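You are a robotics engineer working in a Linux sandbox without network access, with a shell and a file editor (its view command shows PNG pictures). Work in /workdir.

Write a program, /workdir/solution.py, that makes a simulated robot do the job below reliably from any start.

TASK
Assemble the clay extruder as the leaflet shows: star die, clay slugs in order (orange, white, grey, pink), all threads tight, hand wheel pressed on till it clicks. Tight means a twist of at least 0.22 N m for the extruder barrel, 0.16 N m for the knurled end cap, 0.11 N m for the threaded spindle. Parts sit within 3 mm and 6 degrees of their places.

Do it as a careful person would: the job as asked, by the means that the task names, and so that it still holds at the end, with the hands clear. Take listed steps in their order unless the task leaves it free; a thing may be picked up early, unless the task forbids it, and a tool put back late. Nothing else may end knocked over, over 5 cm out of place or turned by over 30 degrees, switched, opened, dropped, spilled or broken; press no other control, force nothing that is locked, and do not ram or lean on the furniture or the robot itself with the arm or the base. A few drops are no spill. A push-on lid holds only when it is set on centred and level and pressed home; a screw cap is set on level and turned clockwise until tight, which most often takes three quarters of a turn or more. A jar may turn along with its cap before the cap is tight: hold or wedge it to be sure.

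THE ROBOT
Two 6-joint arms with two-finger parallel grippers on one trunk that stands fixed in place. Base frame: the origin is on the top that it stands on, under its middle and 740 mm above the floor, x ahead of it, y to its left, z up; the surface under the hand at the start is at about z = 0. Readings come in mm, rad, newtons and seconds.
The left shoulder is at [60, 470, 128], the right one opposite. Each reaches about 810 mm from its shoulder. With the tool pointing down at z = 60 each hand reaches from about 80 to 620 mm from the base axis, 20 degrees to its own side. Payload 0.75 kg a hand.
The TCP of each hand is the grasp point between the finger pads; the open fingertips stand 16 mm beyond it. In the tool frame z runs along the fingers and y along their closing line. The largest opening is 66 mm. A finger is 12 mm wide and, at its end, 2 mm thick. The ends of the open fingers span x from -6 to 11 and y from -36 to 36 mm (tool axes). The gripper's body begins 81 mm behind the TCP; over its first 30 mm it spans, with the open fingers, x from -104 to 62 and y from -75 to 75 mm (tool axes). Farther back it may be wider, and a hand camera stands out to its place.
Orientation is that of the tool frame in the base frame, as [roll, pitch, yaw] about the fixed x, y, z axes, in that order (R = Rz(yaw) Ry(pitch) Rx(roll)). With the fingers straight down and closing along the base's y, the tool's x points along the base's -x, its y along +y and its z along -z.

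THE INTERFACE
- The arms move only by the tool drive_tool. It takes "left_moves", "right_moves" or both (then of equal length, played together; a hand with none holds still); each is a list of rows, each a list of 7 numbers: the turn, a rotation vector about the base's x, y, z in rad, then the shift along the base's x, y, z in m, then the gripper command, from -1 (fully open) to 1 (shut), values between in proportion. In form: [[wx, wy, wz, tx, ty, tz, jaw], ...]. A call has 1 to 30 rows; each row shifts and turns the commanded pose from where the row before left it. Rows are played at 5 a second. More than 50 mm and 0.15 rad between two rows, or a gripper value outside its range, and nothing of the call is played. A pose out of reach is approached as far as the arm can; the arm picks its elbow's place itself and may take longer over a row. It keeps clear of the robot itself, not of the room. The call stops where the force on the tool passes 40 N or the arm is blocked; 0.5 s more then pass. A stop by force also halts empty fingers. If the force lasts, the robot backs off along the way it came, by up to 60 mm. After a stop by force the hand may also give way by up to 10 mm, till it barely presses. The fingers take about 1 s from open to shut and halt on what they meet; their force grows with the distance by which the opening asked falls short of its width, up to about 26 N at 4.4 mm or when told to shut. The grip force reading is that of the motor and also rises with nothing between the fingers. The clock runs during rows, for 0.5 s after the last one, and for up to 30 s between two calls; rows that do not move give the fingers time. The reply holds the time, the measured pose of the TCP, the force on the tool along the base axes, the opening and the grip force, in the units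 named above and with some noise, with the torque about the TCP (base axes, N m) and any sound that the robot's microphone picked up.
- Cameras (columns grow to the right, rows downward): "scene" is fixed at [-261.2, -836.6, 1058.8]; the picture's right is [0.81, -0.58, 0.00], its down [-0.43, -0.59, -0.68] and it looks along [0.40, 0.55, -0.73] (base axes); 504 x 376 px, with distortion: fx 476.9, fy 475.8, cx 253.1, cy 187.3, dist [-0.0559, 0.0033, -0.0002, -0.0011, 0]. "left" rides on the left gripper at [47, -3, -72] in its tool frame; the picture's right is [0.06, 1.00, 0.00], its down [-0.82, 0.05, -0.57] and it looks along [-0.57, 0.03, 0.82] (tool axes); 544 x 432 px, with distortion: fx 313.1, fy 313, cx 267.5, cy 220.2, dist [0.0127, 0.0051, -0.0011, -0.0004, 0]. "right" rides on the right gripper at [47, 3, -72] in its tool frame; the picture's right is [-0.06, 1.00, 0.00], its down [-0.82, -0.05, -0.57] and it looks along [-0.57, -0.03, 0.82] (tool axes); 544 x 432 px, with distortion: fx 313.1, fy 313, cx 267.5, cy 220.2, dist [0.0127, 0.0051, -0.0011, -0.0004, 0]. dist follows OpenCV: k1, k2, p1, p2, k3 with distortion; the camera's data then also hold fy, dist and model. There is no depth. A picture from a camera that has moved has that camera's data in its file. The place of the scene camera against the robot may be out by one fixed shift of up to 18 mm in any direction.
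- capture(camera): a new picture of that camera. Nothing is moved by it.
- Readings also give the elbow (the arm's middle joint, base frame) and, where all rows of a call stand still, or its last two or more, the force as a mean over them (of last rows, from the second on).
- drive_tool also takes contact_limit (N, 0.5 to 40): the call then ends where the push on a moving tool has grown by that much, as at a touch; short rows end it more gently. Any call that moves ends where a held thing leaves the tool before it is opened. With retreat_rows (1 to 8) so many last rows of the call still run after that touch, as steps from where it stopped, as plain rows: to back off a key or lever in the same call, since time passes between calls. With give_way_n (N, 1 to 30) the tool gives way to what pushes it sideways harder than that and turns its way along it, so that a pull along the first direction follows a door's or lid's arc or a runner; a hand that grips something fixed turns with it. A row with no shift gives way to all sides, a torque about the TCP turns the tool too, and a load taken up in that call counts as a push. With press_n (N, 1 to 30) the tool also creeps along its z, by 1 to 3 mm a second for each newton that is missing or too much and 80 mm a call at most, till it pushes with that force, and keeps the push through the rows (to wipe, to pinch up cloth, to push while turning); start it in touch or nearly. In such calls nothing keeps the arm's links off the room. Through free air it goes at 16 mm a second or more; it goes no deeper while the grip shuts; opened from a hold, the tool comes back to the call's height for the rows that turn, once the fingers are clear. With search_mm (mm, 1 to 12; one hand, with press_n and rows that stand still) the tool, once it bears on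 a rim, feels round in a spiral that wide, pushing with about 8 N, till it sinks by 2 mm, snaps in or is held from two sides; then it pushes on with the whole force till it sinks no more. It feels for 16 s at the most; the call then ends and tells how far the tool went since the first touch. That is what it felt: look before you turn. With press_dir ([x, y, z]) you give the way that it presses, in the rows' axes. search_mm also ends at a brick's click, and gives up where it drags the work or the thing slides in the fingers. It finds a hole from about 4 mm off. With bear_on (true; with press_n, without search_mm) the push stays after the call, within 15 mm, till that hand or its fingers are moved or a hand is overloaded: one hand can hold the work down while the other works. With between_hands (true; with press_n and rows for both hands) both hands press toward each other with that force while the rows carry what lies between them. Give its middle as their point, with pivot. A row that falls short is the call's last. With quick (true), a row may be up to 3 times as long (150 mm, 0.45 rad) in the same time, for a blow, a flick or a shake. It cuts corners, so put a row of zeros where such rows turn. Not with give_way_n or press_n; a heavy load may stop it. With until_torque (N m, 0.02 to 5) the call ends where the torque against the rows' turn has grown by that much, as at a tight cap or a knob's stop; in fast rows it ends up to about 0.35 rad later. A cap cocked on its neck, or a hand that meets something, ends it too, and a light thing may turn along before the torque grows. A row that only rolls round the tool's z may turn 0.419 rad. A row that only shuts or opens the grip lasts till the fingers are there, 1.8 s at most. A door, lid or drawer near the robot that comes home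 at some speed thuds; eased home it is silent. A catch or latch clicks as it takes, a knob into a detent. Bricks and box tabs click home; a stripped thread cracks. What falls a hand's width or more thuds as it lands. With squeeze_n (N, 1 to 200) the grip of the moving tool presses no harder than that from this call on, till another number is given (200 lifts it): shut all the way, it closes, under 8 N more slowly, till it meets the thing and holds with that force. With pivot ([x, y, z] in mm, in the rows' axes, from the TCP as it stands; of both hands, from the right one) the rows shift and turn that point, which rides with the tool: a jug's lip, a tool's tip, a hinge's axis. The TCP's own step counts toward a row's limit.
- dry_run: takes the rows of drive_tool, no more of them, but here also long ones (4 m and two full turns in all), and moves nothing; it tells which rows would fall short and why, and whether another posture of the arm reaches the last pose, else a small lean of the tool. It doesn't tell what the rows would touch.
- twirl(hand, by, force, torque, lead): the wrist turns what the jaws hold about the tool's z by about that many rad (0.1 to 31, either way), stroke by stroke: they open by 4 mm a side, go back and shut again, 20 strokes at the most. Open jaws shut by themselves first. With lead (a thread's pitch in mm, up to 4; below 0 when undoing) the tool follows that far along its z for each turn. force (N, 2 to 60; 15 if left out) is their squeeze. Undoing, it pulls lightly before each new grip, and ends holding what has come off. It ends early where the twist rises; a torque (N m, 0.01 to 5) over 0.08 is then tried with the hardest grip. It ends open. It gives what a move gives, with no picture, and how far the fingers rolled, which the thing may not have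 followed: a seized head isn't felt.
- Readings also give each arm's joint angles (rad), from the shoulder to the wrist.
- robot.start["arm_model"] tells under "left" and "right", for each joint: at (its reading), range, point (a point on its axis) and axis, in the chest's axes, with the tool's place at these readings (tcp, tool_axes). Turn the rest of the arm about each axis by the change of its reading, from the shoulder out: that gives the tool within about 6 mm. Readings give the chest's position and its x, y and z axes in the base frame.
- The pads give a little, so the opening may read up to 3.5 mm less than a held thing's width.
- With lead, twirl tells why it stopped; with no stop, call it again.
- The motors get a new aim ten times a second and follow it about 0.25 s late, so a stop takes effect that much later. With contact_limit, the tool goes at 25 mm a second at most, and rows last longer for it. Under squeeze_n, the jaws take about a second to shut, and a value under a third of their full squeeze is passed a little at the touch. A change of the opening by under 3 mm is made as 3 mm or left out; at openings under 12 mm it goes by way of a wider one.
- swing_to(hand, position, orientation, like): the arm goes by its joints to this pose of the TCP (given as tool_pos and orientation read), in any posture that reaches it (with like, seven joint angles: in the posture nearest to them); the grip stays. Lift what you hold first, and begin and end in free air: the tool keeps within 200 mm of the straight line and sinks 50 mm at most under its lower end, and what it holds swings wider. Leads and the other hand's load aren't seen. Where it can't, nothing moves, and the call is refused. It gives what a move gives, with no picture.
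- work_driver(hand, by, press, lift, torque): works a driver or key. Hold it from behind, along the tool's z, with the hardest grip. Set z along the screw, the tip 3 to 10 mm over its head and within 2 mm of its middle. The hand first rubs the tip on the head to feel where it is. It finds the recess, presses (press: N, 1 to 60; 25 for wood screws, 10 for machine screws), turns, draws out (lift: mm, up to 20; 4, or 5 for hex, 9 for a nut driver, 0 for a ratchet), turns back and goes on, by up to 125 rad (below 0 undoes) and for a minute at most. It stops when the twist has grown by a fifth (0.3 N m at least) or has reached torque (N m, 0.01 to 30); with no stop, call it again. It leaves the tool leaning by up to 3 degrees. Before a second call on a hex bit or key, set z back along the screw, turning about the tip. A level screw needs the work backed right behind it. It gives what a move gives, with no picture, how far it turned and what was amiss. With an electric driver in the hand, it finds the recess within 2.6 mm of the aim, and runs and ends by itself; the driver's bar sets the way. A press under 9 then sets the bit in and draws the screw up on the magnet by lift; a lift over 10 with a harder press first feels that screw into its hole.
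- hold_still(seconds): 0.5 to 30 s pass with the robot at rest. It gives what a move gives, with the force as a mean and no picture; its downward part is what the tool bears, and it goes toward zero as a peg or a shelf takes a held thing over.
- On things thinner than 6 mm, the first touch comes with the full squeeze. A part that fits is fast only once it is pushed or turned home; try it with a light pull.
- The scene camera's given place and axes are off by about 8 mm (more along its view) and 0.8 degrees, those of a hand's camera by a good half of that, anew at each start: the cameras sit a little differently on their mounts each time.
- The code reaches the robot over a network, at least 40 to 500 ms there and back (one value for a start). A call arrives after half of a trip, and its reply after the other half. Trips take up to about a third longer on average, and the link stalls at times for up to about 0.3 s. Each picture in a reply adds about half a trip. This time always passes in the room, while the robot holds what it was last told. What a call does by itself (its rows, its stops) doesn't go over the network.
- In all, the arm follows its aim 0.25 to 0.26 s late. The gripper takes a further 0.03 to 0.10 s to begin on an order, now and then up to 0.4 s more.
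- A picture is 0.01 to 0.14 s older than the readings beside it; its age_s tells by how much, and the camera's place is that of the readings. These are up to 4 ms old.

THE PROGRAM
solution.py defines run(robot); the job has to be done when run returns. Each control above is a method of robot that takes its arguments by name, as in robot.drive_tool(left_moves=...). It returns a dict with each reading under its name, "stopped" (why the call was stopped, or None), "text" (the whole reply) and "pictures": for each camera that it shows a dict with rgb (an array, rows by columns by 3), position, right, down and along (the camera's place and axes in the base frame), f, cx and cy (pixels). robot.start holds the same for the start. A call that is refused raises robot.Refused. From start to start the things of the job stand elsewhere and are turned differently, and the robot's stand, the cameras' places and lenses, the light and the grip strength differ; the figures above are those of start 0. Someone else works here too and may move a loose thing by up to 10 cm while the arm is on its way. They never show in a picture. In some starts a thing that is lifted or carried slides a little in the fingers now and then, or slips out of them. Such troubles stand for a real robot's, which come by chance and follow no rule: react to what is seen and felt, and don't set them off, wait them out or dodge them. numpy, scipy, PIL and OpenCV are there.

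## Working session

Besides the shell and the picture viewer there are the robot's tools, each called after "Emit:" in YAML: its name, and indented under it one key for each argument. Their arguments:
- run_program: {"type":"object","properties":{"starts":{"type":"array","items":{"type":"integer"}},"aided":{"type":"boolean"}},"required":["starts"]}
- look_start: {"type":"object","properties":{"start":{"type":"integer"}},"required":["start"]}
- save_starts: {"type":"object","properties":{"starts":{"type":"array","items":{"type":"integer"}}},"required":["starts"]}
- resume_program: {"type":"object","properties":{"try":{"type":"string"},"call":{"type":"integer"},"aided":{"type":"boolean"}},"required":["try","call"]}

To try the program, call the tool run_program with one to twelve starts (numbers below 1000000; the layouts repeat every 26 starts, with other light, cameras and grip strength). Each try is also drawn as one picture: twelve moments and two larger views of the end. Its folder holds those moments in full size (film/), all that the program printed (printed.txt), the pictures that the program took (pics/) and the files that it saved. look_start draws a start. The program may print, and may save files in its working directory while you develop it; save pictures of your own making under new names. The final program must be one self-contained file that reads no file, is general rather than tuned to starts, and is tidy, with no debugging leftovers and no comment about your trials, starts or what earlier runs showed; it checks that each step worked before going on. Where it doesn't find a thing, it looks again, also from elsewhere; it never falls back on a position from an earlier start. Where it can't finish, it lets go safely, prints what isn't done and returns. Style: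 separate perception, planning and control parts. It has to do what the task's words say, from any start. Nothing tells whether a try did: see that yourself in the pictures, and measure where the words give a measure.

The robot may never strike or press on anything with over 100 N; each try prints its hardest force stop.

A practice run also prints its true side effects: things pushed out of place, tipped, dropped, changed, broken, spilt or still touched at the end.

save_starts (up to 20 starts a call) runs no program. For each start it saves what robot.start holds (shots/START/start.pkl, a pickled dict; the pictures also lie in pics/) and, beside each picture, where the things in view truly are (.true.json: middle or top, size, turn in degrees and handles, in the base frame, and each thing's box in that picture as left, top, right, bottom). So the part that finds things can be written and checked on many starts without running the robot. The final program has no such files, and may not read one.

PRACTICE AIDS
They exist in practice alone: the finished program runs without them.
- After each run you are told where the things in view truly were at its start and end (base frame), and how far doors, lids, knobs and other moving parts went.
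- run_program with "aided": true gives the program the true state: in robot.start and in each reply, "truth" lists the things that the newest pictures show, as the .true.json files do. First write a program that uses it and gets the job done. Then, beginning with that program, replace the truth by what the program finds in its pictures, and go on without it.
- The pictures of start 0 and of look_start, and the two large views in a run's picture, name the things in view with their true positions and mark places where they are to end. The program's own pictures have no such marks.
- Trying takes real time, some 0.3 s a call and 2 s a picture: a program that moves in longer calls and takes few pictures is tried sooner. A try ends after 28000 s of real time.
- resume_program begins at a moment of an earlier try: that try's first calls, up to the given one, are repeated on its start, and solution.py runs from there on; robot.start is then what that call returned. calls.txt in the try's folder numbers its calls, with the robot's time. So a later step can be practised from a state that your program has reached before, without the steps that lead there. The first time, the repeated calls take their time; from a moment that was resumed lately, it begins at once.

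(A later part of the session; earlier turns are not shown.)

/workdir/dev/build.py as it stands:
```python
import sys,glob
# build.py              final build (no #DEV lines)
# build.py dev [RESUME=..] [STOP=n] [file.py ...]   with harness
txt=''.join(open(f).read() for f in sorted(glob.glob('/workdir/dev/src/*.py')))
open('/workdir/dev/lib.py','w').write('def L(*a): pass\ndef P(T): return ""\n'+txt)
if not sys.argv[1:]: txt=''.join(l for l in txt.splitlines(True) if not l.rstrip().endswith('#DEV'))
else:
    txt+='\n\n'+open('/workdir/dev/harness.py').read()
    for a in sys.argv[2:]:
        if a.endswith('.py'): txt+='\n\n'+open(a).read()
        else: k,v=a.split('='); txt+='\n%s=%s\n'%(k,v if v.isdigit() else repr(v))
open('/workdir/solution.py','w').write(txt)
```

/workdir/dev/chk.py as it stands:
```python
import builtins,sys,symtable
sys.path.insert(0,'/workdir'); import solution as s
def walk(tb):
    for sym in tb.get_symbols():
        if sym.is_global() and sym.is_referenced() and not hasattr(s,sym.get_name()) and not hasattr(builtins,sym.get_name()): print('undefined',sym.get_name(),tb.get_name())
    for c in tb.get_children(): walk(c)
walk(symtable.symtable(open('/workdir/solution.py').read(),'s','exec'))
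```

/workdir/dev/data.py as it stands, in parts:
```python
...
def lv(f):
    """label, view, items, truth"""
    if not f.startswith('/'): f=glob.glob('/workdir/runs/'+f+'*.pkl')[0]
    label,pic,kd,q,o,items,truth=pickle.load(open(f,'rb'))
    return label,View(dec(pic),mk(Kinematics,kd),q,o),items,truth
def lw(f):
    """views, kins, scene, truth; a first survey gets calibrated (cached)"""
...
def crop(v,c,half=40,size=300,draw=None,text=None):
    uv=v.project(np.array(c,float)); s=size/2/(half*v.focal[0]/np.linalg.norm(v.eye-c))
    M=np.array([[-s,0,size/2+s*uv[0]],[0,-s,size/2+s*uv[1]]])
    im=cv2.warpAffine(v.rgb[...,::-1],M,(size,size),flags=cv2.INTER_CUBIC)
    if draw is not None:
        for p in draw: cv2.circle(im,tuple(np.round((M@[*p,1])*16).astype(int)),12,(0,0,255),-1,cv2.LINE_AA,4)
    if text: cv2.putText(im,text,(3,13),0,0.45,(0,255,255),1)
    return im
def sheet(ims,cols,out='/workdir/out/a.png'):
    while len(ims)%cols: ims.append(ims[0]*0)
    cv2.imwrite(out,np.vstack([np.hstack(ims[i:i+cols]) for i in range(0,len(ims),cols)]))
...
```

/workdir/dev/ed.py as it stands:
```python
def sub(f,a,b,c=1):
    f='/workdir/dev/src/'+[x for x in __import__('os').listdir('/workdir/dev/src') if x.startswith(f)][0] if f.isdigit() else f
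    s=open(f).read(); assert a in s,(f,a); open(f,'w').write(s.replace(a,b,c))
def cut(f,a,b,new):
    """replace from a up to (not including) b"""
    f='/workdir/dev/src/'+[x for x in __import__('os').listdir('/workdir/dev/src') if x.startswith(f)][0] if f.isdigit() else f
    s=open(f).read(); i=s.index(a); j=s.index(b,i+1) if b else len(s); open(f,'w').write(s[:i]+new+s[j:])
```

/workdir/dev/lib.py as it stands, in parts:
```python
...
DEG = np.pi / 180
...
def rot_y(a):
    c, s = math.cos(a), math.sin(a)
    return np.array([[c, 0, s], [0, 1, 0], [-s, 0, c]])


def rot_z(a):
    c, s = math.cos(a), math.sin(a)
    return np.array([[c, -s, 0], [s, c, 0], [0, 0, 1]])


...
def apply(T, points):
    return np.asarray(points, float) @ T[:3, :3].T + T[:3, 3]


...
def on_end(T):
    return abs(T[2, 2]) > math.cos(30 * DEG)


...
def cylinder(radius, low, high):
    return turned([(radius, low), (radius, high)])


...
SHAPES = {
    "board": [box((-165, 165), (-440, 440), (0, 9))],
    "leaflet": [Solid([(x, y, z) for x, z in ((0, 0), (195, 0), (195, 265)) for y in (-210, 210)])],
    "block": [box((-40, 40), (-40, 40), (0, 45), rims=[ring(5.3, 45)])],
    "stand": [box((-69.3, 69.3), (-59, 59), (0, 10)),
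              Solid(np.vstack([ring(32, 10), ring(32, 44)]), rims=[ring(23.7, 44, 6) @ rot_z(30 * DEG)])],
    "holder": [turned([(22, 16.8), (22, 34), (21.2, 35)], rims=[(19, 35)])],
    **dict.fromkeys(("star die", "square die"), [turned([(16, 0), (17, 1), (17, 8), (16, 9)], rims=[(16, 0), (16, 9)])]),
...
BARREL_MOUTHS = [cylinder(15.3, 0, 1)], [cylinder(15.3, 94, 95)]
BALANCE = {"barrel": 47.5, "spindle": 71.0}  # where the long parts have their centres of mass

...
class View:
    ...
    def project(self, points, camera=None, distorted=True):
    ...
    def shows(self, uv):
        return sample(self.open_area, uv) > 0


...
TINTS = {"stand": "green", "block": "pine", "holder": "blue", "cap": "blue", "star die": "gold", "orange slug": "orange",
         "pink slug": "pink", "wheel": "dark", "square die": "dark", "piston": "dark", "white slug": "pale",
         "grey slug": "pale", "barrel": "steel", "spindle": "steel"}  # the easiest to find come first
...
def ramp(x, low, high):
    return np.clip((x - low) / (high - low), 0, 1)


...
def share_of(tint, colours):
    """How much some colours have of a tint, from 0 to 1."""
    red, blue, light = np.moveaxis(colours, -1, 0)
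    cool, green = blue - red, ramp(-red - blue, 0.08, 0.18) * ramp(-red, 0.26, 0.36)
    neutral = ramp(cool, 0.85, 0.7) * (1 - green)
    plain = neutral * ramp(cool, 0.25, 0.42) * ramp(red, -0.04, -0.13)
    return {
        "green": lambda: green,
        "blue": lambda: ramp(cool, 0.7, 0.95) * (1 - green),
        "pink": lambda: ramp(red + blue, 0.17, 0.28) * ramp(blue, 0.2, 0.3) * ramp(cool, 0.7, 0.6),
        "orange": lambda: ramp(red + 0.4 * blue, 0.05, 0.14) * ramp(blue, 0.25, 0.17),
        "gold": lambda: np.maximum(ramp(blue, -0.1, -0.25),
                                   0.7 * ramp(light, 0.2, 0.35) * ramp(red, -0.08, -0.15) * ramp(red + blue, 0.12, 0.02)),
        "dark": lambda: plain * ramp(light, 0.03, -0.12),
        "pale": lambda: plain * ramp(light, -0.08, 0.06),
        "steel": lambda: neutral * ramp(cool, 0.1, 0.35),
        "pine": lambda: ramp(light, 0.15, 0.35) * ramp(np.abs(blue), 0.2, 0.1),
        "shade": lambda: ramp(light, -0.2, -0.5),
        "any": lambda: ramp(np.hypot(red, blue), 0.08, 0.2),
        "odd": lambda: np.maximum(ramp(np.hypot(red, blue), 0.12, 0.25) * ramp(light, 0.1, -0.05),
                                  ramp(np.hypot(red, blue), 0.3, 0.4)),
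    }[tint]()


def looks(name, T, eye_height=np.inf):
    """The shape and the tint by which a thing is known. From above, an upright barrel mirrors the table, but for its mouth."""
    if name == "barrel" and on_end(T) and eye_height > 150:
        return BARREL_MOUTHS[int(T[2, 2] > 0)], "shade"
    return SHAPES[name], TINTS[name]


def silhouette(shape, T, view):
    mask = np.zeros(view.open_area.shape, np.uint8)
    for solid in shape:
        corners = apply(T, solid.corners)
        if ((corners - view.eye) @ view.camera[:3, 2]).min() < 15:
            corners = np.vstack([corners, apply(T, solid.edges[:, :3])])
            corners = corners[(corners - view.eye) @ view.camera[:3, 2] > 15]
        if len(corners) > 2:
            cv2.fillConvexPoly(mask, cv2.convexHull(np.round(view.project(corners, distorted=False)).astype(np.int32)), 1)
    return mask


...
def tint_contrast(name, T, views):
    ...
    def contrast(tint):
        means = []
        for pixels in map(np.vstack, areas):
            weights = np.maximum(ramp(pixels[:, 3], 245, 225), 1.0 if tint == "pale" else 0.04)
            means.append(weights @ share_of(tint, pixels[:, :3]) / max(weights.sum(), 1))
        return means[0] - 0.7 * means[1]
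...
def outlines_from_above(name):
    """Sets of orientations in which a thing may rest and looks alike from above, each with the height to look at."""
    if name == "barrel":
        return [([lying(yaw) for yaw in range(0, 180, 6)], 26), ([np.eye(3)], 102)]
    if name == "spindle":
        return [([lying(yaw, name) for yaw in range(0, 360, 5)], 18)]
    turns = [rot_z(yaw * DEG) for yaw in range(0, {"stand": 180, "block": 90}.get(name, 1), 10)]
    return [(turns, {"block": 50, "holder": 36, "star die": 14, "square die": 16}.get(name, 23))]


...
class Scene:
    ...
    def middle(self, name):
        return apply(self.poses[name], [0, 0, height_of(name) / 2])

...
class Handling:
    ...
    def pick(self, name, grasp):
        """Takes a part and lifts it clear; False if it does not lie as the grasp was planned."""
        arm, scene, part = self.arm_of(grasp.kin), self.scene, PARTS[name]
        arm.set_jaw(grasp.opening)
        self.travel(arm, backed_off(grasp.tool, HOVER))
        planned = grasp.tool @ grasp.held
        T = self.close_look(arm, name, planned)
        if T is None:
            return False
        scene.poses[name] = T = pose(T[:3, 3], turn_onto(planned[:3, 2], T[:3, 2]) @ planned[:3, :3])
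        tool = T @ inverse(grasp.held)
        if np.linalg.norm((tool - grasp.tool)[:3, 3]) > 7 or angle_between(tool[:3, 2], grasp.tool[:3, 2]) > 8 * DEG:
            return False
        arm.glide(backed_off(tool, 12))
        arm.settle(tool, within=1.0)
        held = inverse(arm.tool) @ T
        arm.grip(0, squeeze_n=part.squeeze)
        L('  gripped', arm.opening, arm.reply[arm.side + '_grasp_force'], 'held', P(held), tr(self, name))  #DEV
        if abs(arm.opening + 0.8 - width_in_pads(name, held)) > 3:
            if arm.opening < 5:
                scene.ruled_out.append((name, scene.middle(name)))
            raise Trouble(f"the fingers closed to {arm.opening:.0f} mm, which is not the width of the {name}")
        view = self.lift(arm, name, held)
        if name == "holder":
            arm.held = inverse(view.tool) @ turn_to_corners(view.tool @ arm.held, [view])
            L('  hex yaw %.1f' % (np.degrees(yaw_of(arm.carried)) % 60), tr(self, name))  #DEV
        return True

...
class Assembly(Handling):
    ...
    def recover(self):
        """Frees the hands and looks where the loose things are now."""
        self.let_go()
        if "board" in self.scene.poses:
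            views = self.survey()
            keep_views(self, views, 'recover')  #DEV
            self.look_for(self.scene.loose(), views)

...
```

```bash
cd /workdir/runs; for s in 29 41 50 39; do echo "--- $s"; grep "^relay\|^hover\|^set down\|TROUBLE\|^==\|MISSING\|^END\|STOPPED\|gripped" 051_start$s/log.txt | sed 's/tool \[[^]]*\] tilt [0-9.]* yaw [-0-9.]* held/held/; s/ yaw [-0-9.]*//g; s/FOUND.*; \([a-z ]*MISSING\).*/\1/; s/^hover \([a-z]*\) \([a-z]*\) .*seen/hover \1 \2 seen/; s/moved \[[^]]*\]//' | grep -v "^relay\|gripped" | cut -c1-120 | head -42; done
```

```text
--- 29
hover cap right seen [450.1   2.5  30.6] tilt 0.0  q 0.77 T[452, 5, 21] y93 t0 [9, 32]
set down cap lying [ 150.1 -148.5   22.3] tilt 90.0 [ 150.1 -151.5   29. ] tilt 54.9
hover cap right seen [ 149.5 -148.1   22. ] tilt 90.0  q 0.85 T[151, -157, 23] y-1 t90 [-5, 50]
set down cap standing [ 270. -200.    9.] tilt 0.0 [ 259.7 -197.2   30.9] tilt 54.7
== flipped cap [ 266.9 -198.8   31.8] tilt 0.0 [ 0.  0. -1.] T[268, -197, 21] y14 t180 [9, 32]
hover cap right seen [ 266.8 -199.3   30.7] tilt 0.0  q 0.98 T[268, -197, 21] y14 t180 [9, 32]
set down cap lying [ 149.9 -148.5   22.3] tilt 90.0 [ 150.  -152.7   29.6] tilt 54.9
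hover cap right seen [ 148.7 -147.1   21.6] tilt 90.0  q 0.93 T[150, -156, 22] y-180 t90 [-10, 54]
set down cap standing [ 270. -200.    9.] tilt 0.0 [ 260.2 -197.3   30.6] tilt 54.1
hover cap right seen [ 267.9 -199.6    8.2] tilt 0.0  q 0.79 T[270, -197, 21] y-142 t0 [9, 32]
== fetched cap T[270, -200, 63] y-142 t0 [51, 74]
set down cap standing [ 270. -200.    9.] tilt 0.0 [ 270.  -199.8   33.7] tilt 0.3
hover holder left seen [290.6 155.6  43.2] tilt 0.0  q 0.92 T[291, 160, 27] y-90 t0 [9, 44]
set down holder lying [134.5 -23.1  22. ] tilt 90.0 [132.7 -29.8  27.4] tilt 55.3
hover holder right seen [129.1 -22.7  22.1] tilt 90.0  q 0.67 T[124, -36, 22] y-16 t90 [-4, 47]
set down holder leaning [ 156.8 -177.8    8.7] tilt 24.2 [ 159.8 -177.    34.4] tilt 35.8
holder MISSING
FOUND shift [-1.36 -2.92 -0.  ] holder MISSING
FOUND shift [-1.36 -2.92 -0.  ] holder MISSING
== flipped holder None None T[165, -176, 18] y30 t180 [0, 35]
TROUBLE holder the holder cannot be seen
holder MISSING
FOUND shift [-1.51 -3.19 -0.  ] holder MISSING
FOUND shift [-1.51 -3.19 -0.  ] holder MISSING
== flipped holder None None T[165, -176, 18] y30 t180 [0, 35]
TROUBLE holder the holder cannot be seen
hover wheel left seen [447.  216.4  27.2] tilt 0.0  q 1.14 T[448, 221, 19] y-113 t0 [9, 28]
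  #388 drive_tool {} STOPPED stopped in row 6 (left hand): the held thing left the tool; the commanded pose is now the m
TROUBLE fake wheel the wheel slipped out of the left hand
holder MISSING
FOUND shift [-1.47 -2.85 -0.  ] holder MISSING
FOUND shift [-1.47 -2.85 -0.  ] holder MISSING
== flipped wheel [443.2 218.4   8.4] tilt 0.0 [0. 0. 1.] T[445, 223, 19] y-106 t0 [9, 28]
hover wheel left seen [443.4 217.9   7.8] tilt 0.0  q 1.02 T[445, 223, 19] y-106 t0 [9, 28]
set down wheel standing [150.    0.    0.2] tilt 0.0 [149.7   0.7  17.8] tilt 0.9
hover wheel right seen [150.6   1.6  -1.2] tilt 0.0  q 1.08 T[152, 4, 10] y-146 t0 [0, 19]
== fetched wheel T[153, 2, 48] y-145 t1 [37, 58]
set down wheel standing [ 150. -180.    0.] tilt 0.0 [ 150.1 -179.6   19.9] tilt 0.3
  #518 drive_tool {} STOPPED stopped in row 4 (right hand): the force on the tool passed its limit at 49 N (the readings
TROUBLE wheel stopped in row 4 (right hand): the force on the tool passed its limit at 49 N (the readings are from after
set down wheel standing [ 150.  -180.     0.6] tilt 0.0 [ 150.3 -179.    17.9] tilt 0.6
  #522 drive_tool {} STOPPED stopped in row 4 (right hand): the force on the tool passed its limit at 55 N (the readings
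--- 41
hover wheel left seen [405.  358.9  28.5] tilt 0.0  q 1.16 T[408, 359, 19] y-160 t0 [9, 28]
set down wheel lying [158.2   4.8  27. ] tilt 90.0 [157.7   4.5  37.2] tilt 55.2
hover wheel right seen [151.4   5.   27. ] tilt 90.0  q 0.30 T[145, 4, 27] y99 t84 [-7, 61]
set down wheel lying [ 254.4 -151.6   36. ] tilt 90.0 [ 249.6 -160.3   41. ] tilt 3.5
hover wheel right seen [ 252.9 -151.2   35.4] tilt 90.0  q 0.59 T[251, -161, 36] y147 t89 [3, 70]
set down wheel leaning [ 253.8 -158.9   16.2] tilt 24.2 [ 251.5 -159.3   35.5] tilt 34.0
== flipped wheel [ 251.2 -158.8   26.9] tilt 0.0 [ 0.  0. -1.] T[254, -159, 19] y-168 t180 [9, 28]
hover wheel right seen [ 251.2 -158.9   25.9] tilt 0.0  q 1.12 T[254, -159, 19] y-168 t180 [9, 28]
set down wheel lying [ 158.2 -175.2   27. ] tilt 90.0 [ 156.8 -176.1   35.5] tilt 55.1
hover wheel right seen [ 162.7 -170.9   26.9] tilt 90.0  q 0.47 T[154, -172, 27] y-65 t84 [-7, 61]
hover wheel right seen [ 161.6 -167.2   27.3] tilt 90.0  q 0.43 T[154, -172, 27] y-65 t84 [-7, 61]
set down wheel leaning [ 247.2 -157.2   20.1] tilt 24.2 [ 250.2 -159.7   30.9] tilt 46.5
hover wheel right seen [ 249.  -156.5    8.8] tilt 0.0  q 1.17 T[251, -157, 19] y20 t0 [9, 28]
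== fetched wheel T[249, -159, 59] y19 t1 [49, 69]
set down wheel standing [ 250. -160.    9.] tilt 0.0 [ 250.7 -159.2   27.9] tilt 0.3
hover piston right seen [ 347.6 -392.    26.7] tilt 0.0  q 0.75 T[350, -392, 18] y-151 t0 [9, 27]
set down piston lying [ 167.7 -171.3   14. ] tilt 90.0 [ 167.8 -171.5   24.3] tilt 55.2
hover piston right seen [ 167.1 -171.1   13.5] tilt 90.0  q 0.70 T[172, -180, 14] y-165 t90 [-4, 32]
set down piston leaning [ 310.  -103.7   14.6] tilt 24.2 [ 309.4 -104.8   36.1] tilt 31.6
== flipped piston [ 307.8 -104.4    8.9] tilt 0.0 [0. 0. 1.] T[311, -104, 18] y22 t180 [9, 27]
hover piston right seen [ 308.  -104.4    8.5] tilt 0.0  q 0.96 T[311, -104, 18] y22 t180 [9, 27]
== fetched piston T[310, -107, 58] y22 t179 [49, 67]
set down piston standing [ 310. -100.    9.] tilt 0.0 [ 309.2 -100.2   34. ] tilt 1.4
hover holder left seen [288.5 160.3  43.4] tilt 0.0  q 1.02 T[291, 160, 27] y-90 t0 [9, 44]
set down holder lying [134.1 -23.   22. ] tilt 90.0 [131.9 -31.5  26.2] tilt 54.5
  #245 drive_tool {} STOPPED stopped in row 5 (left hand): the held thing left the tool; the commanded pose is now the m
TROUBLE fake holder the holder slipped out of the left hand
== flipped holder [271.2 169.    9.1] tilt 0.0 [0. 0. 1.] T[274, 169, 27] y-91 t0 [9, 44]
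hover holder left seen [271.5 168.8   8.9] tilt 0.0  q 1.02 T[274, 169, 27] y-91 t0 [9, 44]
set down holder standing [150.   0.   0.] tilt 0.0 [150.4  -1.5  36.1] tilt 0.1
hover holder right seen [149.6   0.8   0.5] tilt 0.0  q 1.02 T[152, 0, 18] y-106 t0 [0, 35]
== fetched holder T[153, -1, 55] y-107 t1 [37, 73]
set down holder standing [ 150. -180.    0.] tilt 0.0 [ 150.1 -179.3   34.3] tilt 1.4
END {'holder': ([152.0, -181.0, 18.0], 0), 'star die': ([224.0, 249.0, 14.0], 0), 'orange slug': ([242.0, -70.0, 17.0], 
--- 50
hover cap right seen [465.7  46.5  31.2] tilt 0.0  q 1.02 T[473, 48, 21] y-139 t0 [9, 32]
set down cap lying [ 361.1 -177.    31.3] tilt 90.0 [ 358.5 -177.7   36.9] tilt 45.2
hover cap right seen [ 362.5 -195.9   31.6] tilt 90.0  q 0.27 T[362, -195, 32] y-71 t90 [8, 55]
hover cap right seen [ 344.  -200.4   31.2] tilt 90.0  q 0.71 T[362, -195, 32] y-71 t90 [8, 55]
set down cap leaning [ 270.  -244.7   17.7] tilt 24.2 [ 269.6 -243.    36.4] tilt 30.8
== flipped cap [ 270.9 -247.7    8.9] tilt 0.0 [0. 0. 1.] T[277, -245, 21] y-88 t0 [9, 32]
hover cap right seen [ 270.4 -247.6    8.5] tilt 0.0  q 0.86 T[277, -245, 21] y-88 t0 [9, 32]
== fetched cap T[276, -248, 65] y-88 t1 [53, 76]
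set down cap standing [ 270. -240.    9.] tilt 0.0 [ 270.5 -239.3   33.4] tilt 0.9
hover holder left seen [277.6 139.2  43.5] tilt 0.0  q 0.98 T[283, 142, 27] y-89 t0 [9, 44]
set down holder lying [245.1  48.9  31. ] tilt 90.0 [236.8  44.1  34.4] tilt 54.9
hover holder left seen [248.7  46.7  30.7] tilt 90.0  q 0.79 T[242, 38, 31] y-47 t90 [-1, 63]
hover holder left seen [249.   47.   30.5] tilt 90.0  q 0.77 T[242, 38, 31] y-47 t90 [-1, 63]
set down holder leaning [133.5   6.3   8.7] tilt 24.2 [132.4   3.3  25.7] tilt 30.0
holder MISSING
FOUND shift [-6.47 -2.93 -0.  ] holder MISSING
FOUND shift [-6.47 -2.93 -0.  ] holder MISSING
== flipped holder None None T[139, 6, 18] y12 t180 [0, 35]
TROUBLE holder the holder cannot be seen
holder MISSING
FOUND shift [-6.39 -2.36 -0.  ] holder MISSING
FOUND shift [-6.39 -2.36 -0.  ] holder MISSING
== flipped holder None None T[139, 6, 18] y12 t180 [0, 35]
TROUBLE holder the holder cannot be seen
hover wheel left seen [513.8 266.4  28.1] tilt 0.0  q 1.19 T[519, 270, 19] y46 t0 [9, 28]
set down wheel lying [132.4   9.2  27. ] tilt 90.0 [131.7   6.5  37.1] tilt 54.8
  #376 drive_tool {} STOPPED stopped in row 10 (left hand): the held thing left the tool; the commanded pose is now the 
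TROUBLE fake wheel the wheel slipped out of the left hand
wheel MISSING
wheel MISSING
wheel MISSING
== flipped wheel None None T[137, 27, 27] y124 t111 [-10, 63]
TROUBLE wheel the wheel cannot be seen
wheel MISSING
wheel MISSING
wheel MISSING
== flipped wheel None None T[137, 27, 27] y124 t111 [-10, 63]
TROUBLE wheel the wheel cannot be seen
END {'holder': ([133.0, -5.0, 18.0], 180), 'star die': ([210.0, 92.0, 14.0], 0), 'orange slug': ([207.0, -19.0, 17.0], 0
--- 39
hover wheel left seen [524.4 223.6  28.4] tilt 0.0  q 1.10 T[525, 223, 19] y22 t0 [9, 28]
set down wheel lying [158.2 -75.2  27. ] tilt 90.0 [155.  -77.   35.1] tilt 55.0
hover wheel right seen [162.5 -83.5  26.8] tilt 90.0  q 0.61 T[153, -90, 27] y125 t89 [-7, 62]
hover wheel right seen [162.7 -83.6  26.4] tilt 90.0  q 0.69 T[153, -90, 27] y125 t89 [-7, 62]
set down wheel leaning [ 346.1 -200.    16.2] tilt 24.2 [ 346.1 -199.8   34.9] tilt 33.4
== flipped wheel [ 345.7 -198.4    9.2] tilt 0.0 [0. 0. 1.] T[343, -199, 19] y-159 t180 [9, 28]
hover wheel right seen [ 344.3 -198.4   26.4] tilt 0.0  q 0.94 T[343, -199, 19] y-159 t180 [9, 28]
hover wheel right seen [ 344.4 -198.7   25.6] tilt 0.0  q 1.08 T[343, -199, 19] y-159 t180 [9, 28]
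set down wheel lying [ 158.2 -175.3   27. ] tilt 90.0 [ 156.9 -176.1   34.7] tilt 54.7
hover wheel right seen [ 161.5 -172.4   27.2] tilt 90.0  q 0.44 T[152, -179, 27] y-59 t89 [-10, 64]
set down wheel leaning [ 346.2 -199.    20.7] tilt 24.2 [ 344.2 -198.1   30.7] tilt 55.6
hover wheel right seen [ 341.2 -198.9    8.8] tilt 0.0  q 1.20 T[340, -200, 19] y104 t0 [9, 28]
hover wheel right seen [ 341.1 -198.9    8.7] tilt 0.0  q 1.22 T[340, -200, 19] y104 t0 [9, 28]
== fetched wheel T[338, -203, 59] y104 t1 [49, 69]
set down wheel standing [ 350. -200.    9.] tilt 0.0 [ 350.2 -199.3   29.2] tilt 1.3
hover piston right seen [ 356.5 -321.8   26.7] tilt 0.0  q 0.79 T[356, -323, 18] y25 t0 [9, 27]
set down piston lying [ 167.7 -171.3   14. ] tilt 90.0 [ 167.5 -170.6   22.6] tilt 55.6
hover piston right seen [ 175.2 -170.2   13.8] tilt 90.0  q 0.63 T[177, -180, 14] y-165 t90 [-4, 32]
hover piston right seen [ 175.1 -170.    13.4] tilt 90.0  q 0.70 T[177, -180, 14] y-165 t90 [-4, 32]
set down piston leaning [ 310.  -296.3   14.6] tilt 24.2 [ 310.  -294.7   35.2] tilt 31.3
== flipped piston [ 310.5 -296.2    9.1] tilt 0.0 [0. 0. 1.] T[310, -297, 18] y-158 t180 [9, 27]
hover piston right seen [ 310.8 -296.3    8.9] tilt 0.0  q 0.98 T[310, -297, 18] y-158 t180 [9, 27]
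== fetched piston T[308, -300, 61] y-159 t180 [52, 70]
set down piston standing [ 310. -300.    9.] tilt 0.0 [ 310.3 -300.3   36.2] tilt 1.3
hover holder left seen [290.  111.1  43.7] tilt 0.0  q 0.95 T[291, 110, 27] y-90 t0 [9, 44]
set down holder lying [265.2  48.6  31. ] tilt 90.0 [259.4  45.3  33.9] tilt 55.0
hover holder left seen [265.1  40.2  31. ] tilt 90.0  q 0.50 T[252, 32, 31] y125 t82 [-2, 64]
hover holder left seen [265.4  40.6  31. ] tilt 90.0  q 0.49 T[252, 32, 31] y125 t82 [-2, 64]
set down holder leaning [173.5 -73.7   8.7] tilt 24.2 [171.8 -76.4  27.7] tilt 38.3
cap MISSING
FOUND shift [ 0.19  0.95 -0.  ] cap MISSING
FOUND shift [ 0.19  0.95 -0.  ] cap MISSING
== flipped holder [ 433.4 -173.9   44.5] tilt 0.0 [ 0.  0. -1.] T[171, -73, 18] y126 t180 [0, 35]
hover holder right seen [ 434.7 -174.3   44.4] tilt 0.0  q 0.95 T[171, -73, 18] y126 t180 [0, 35]
set down holder lying [ 165.4 -163.1   22. ] tilt 90.0 [ 170.5 -180.8   27.8] tilt 55.1
hover holder right seen [ 165.3 -164.1   22.1] tilt 90.0  q 0.62 T[174, -72, 18] y129 t180 [0, 35] old
set down holder standing [ 170. -180.    0.] tilt 0.0 [ 169.2 -177.1   28.7] tilt 55.2
hover holder right seen [ 170.1 -184.2   -0.1] tilt 0.0  q 0.56 T[174, -72, 18] y129 t180 [0, 35] old
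set down holder standing [ 170. -180.    0.] tilt 0.0 [ 170.1 -179.    45.5] tilt 6.4
hover holder right seen [ 170.  -183.4   -0.1] tilt 0.0  q 0.54 T[174, -72, 18] y129 t180 [0, 35] old
set down holder standing [ 170. -180.    0.] tilt 0.0 [ 169.9 -179.7   46.9] tilt 6.4
hover holder right seen [ 171.4 -183.2   -0.1] tilt 0.0  q 0.55 T[174, -72, 18] y129 t180 [0, 35] old
```

```bash
cd /workdir/dev; ls ../runs/051_start29 ../runs/051_start50 ../runs/051_start39 | grep "^w\|:" | tr '\n' ' '; python3 - <<'E'
from data import *
ims=[]
for d in ('051_start29','051_start50','051_start39'):
    for f in sorted(glob.glob('/workdir/runs/%s/w*recover.pkl'%d)):
        views,kins,sc,truth=lw(f)
        if truth['holder']['tilt']>170:
            sh=np.median([sc.middle(k)-truth[k]['centre'] for k in sc.poses if k in truth and k in TINTS],0)
            c=np.array(truth['holder']['centre'])+sh*[1,1,0]
            vs=sorted([v for v in views if v.shows(v.project(c[None]))[0]],key=lambda v:np.linalg.norm(v.eye-c))[:5]
            ims+=[crop(v,c,40,240,text=f[14:-12]) for v in vs]; break
for f in sorted(glob.glob('/workdir/runs/051_start[25]*/v*holder.pkl')):
    l,v,items,t=lv(f)
    if 70<t['holder']['tilt']<110 and 'hover' in f or 'hover' not in f and 10<t['holder']['tilt']<170: ims.append(crop(v,apply(items[0][1],[0,0,17]),40,240,text=f[14:-4]))
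sheet(ims[:25],5)
E
```

```text
../runs/051_start29: w001_survey.pkl w008_recover.pkl w024_recover.pkl w025_again.pkl w026_again.pkl w027_recover.pkl w028_again.pkl w029_again.pkl w031_recover.pkl w032_again.pkl w033_again.pkl ../runs/051_start39: w001_survey.pkl w009_recover.pkl w028_recover.pkl w039_recover.pkl w040_again.pkl w041_again.pkl w066_recover.pkl w067_again.pkl w068_again.pkl ../runs/051_start50: w001_survey.pkl w006_near.pkl w010_recover.pkl w021_recover.pkl w022_again.pkl w023_again.pkl w024_recover.pkl w025_again.pkl w026_again.pkl w030_recover.pkl w031_again.pkl w032_again.pkl w033_recover.pkl w034_again.pkl w035_again.pkl 
```

View /workdir/out/a.png

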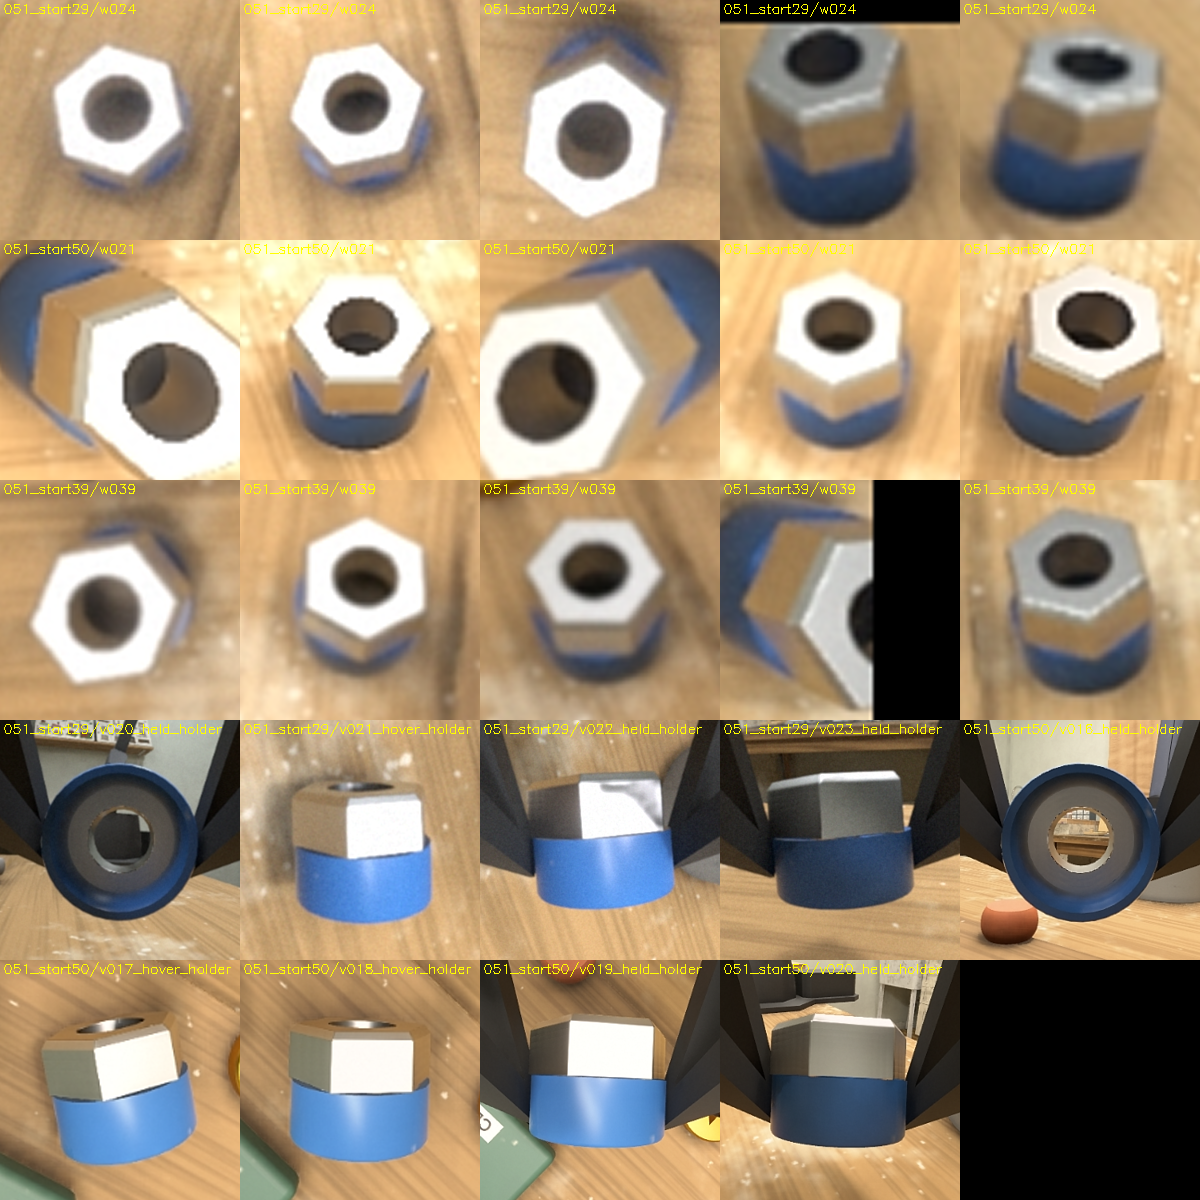

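```bash
cd /workdir/dev; python3 - <<'E'
from ed import *
sub('30','(21.2, 35)], rims=[(19, 35)])]','(21.2, 35)], rims=[(19, 35), (10.5, 0)])]')
sub('30','BALANCE = {','HOLDER_SOLE = [cylinder(20, 0, 1)]\nBALANCE = {')
cut('50','def looks(','def silhouette','''def looks(name, T, eye_height=np.inf):
    """The shape and the tint by which a thing is known.

    From above, an upright barrel mirrors the table, but for its mouth, and an overturned holder shows its bright sole.
    """
    if name == "barrel" and on_end(T) and eye_height > 150:
        return BARREL_MOUTHS[int(T[2, 2] > 0)], "shade"
    if name == "holder" and on_end(T) and T[2, 2] < 0:
        return HOLDER_SOLE, "bright"
    return SHAPES[name], TINTS[name]


''')
sub('50','''        "steel": lambda''','''        "bright": lambda: plain * ramp(light, -0.3, -0.1),
        "steel": lambda''')
sub('50','1.0 if tint == "pale" else 0.04','1.0 if tint in ("pale", "bright") else 0.04')
sub('50','''    turns = [rot_z(yaw * DEG) for yaw''','''    if name == "holder":
        return [([np.eye(3)], 36), ([rot_y(np.pi)], 40)]
    turns = [rot_z(yaw * DEG) for yaw''')
sub('50','{"block": 50, "holder": 36, "star','{"block": 50, "star')
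E
python3 build.py dev >/dev/null; python3 td.py 051_start29/w02[4-6] 051_start50/w02[1-3] 051_start39/w039 051_start39/w04[01] 051_start39/w009 051_start41/w0*recover 051_start29/w008
```

```text
051_29/w024_recover 18s  [0.41] c27
051_29/w025 21s  [0.3] c5
051_29/w026 17s  [0.29] c23
051_50/w021_recover 16s  [0.2] c44
051_50/w022 16s  [0.09] c1
051_50/w023 16s  [0.09] c32
051_39/w039_recover 21s  [0.36] c0
051_39/w040 17s spindle q0.40  [0.29] c59
051_39/w041 20s  [0.38] c4
051_39/w009_recover 19s !!wheel q0.97 [ 2. -1. -0.] t0/180; spindle q0.40  [0.4] c10
051_41/w011_recover 20s  [0.16] c6
051_41/w028_recover 20s  [0.18] c44
051_41/w034_recover 18s  [0.12] c4
051_29/w008_recover 21s  [0.39] c9
```

```bash
cd /workdir/dev; python3 - <<'E'
from data import *
ims=[]
for d in ('051_start41','051_start39'):
    fs=sorted(glob.glob('/workdir/runs/%s/v*piston.pkl'%d))
    for f in fs:
        l,v,items,t=lv(f); ims.append(crop(v,apply(items[0][1],[0,0,9]),22,260,text=f[-21:-4]+' t%d'%t['piston']['tilt']))
sheet(ims,5)
E
```

```text
(no output)
```

View /workdir/out/a.png

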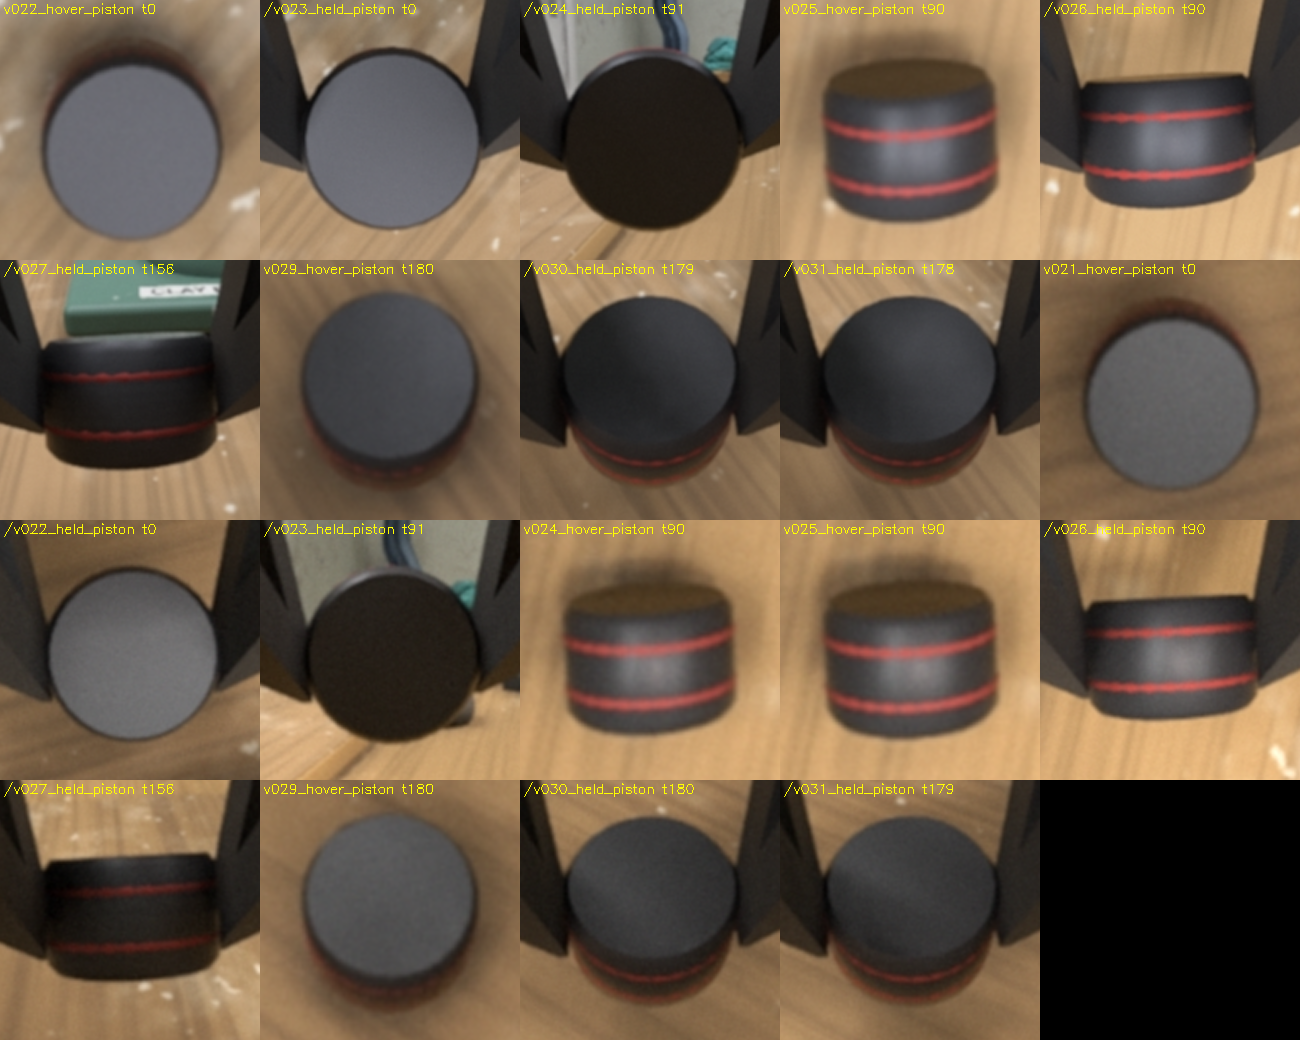

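```bash
cd /workdir/dev && python3 chk.py | grep -v " top$"; wc -l src/*; ls /workdir | head -80
```

```text
   184 src/10_geometry.py
    80 src/20_robot.py
    74 src/30_things.py
   228 src/40_views.py
   107 src/45_fit.py
   361 src/50_find.py
    54 src/55_measure.py
   430 src/60_plan.py
   170 src/70_arm.py
   264 src/80_job.py
   362 src/90_assembly.py
  2314 total
dev
out
pics
runs
shots
solution.py
start0
```

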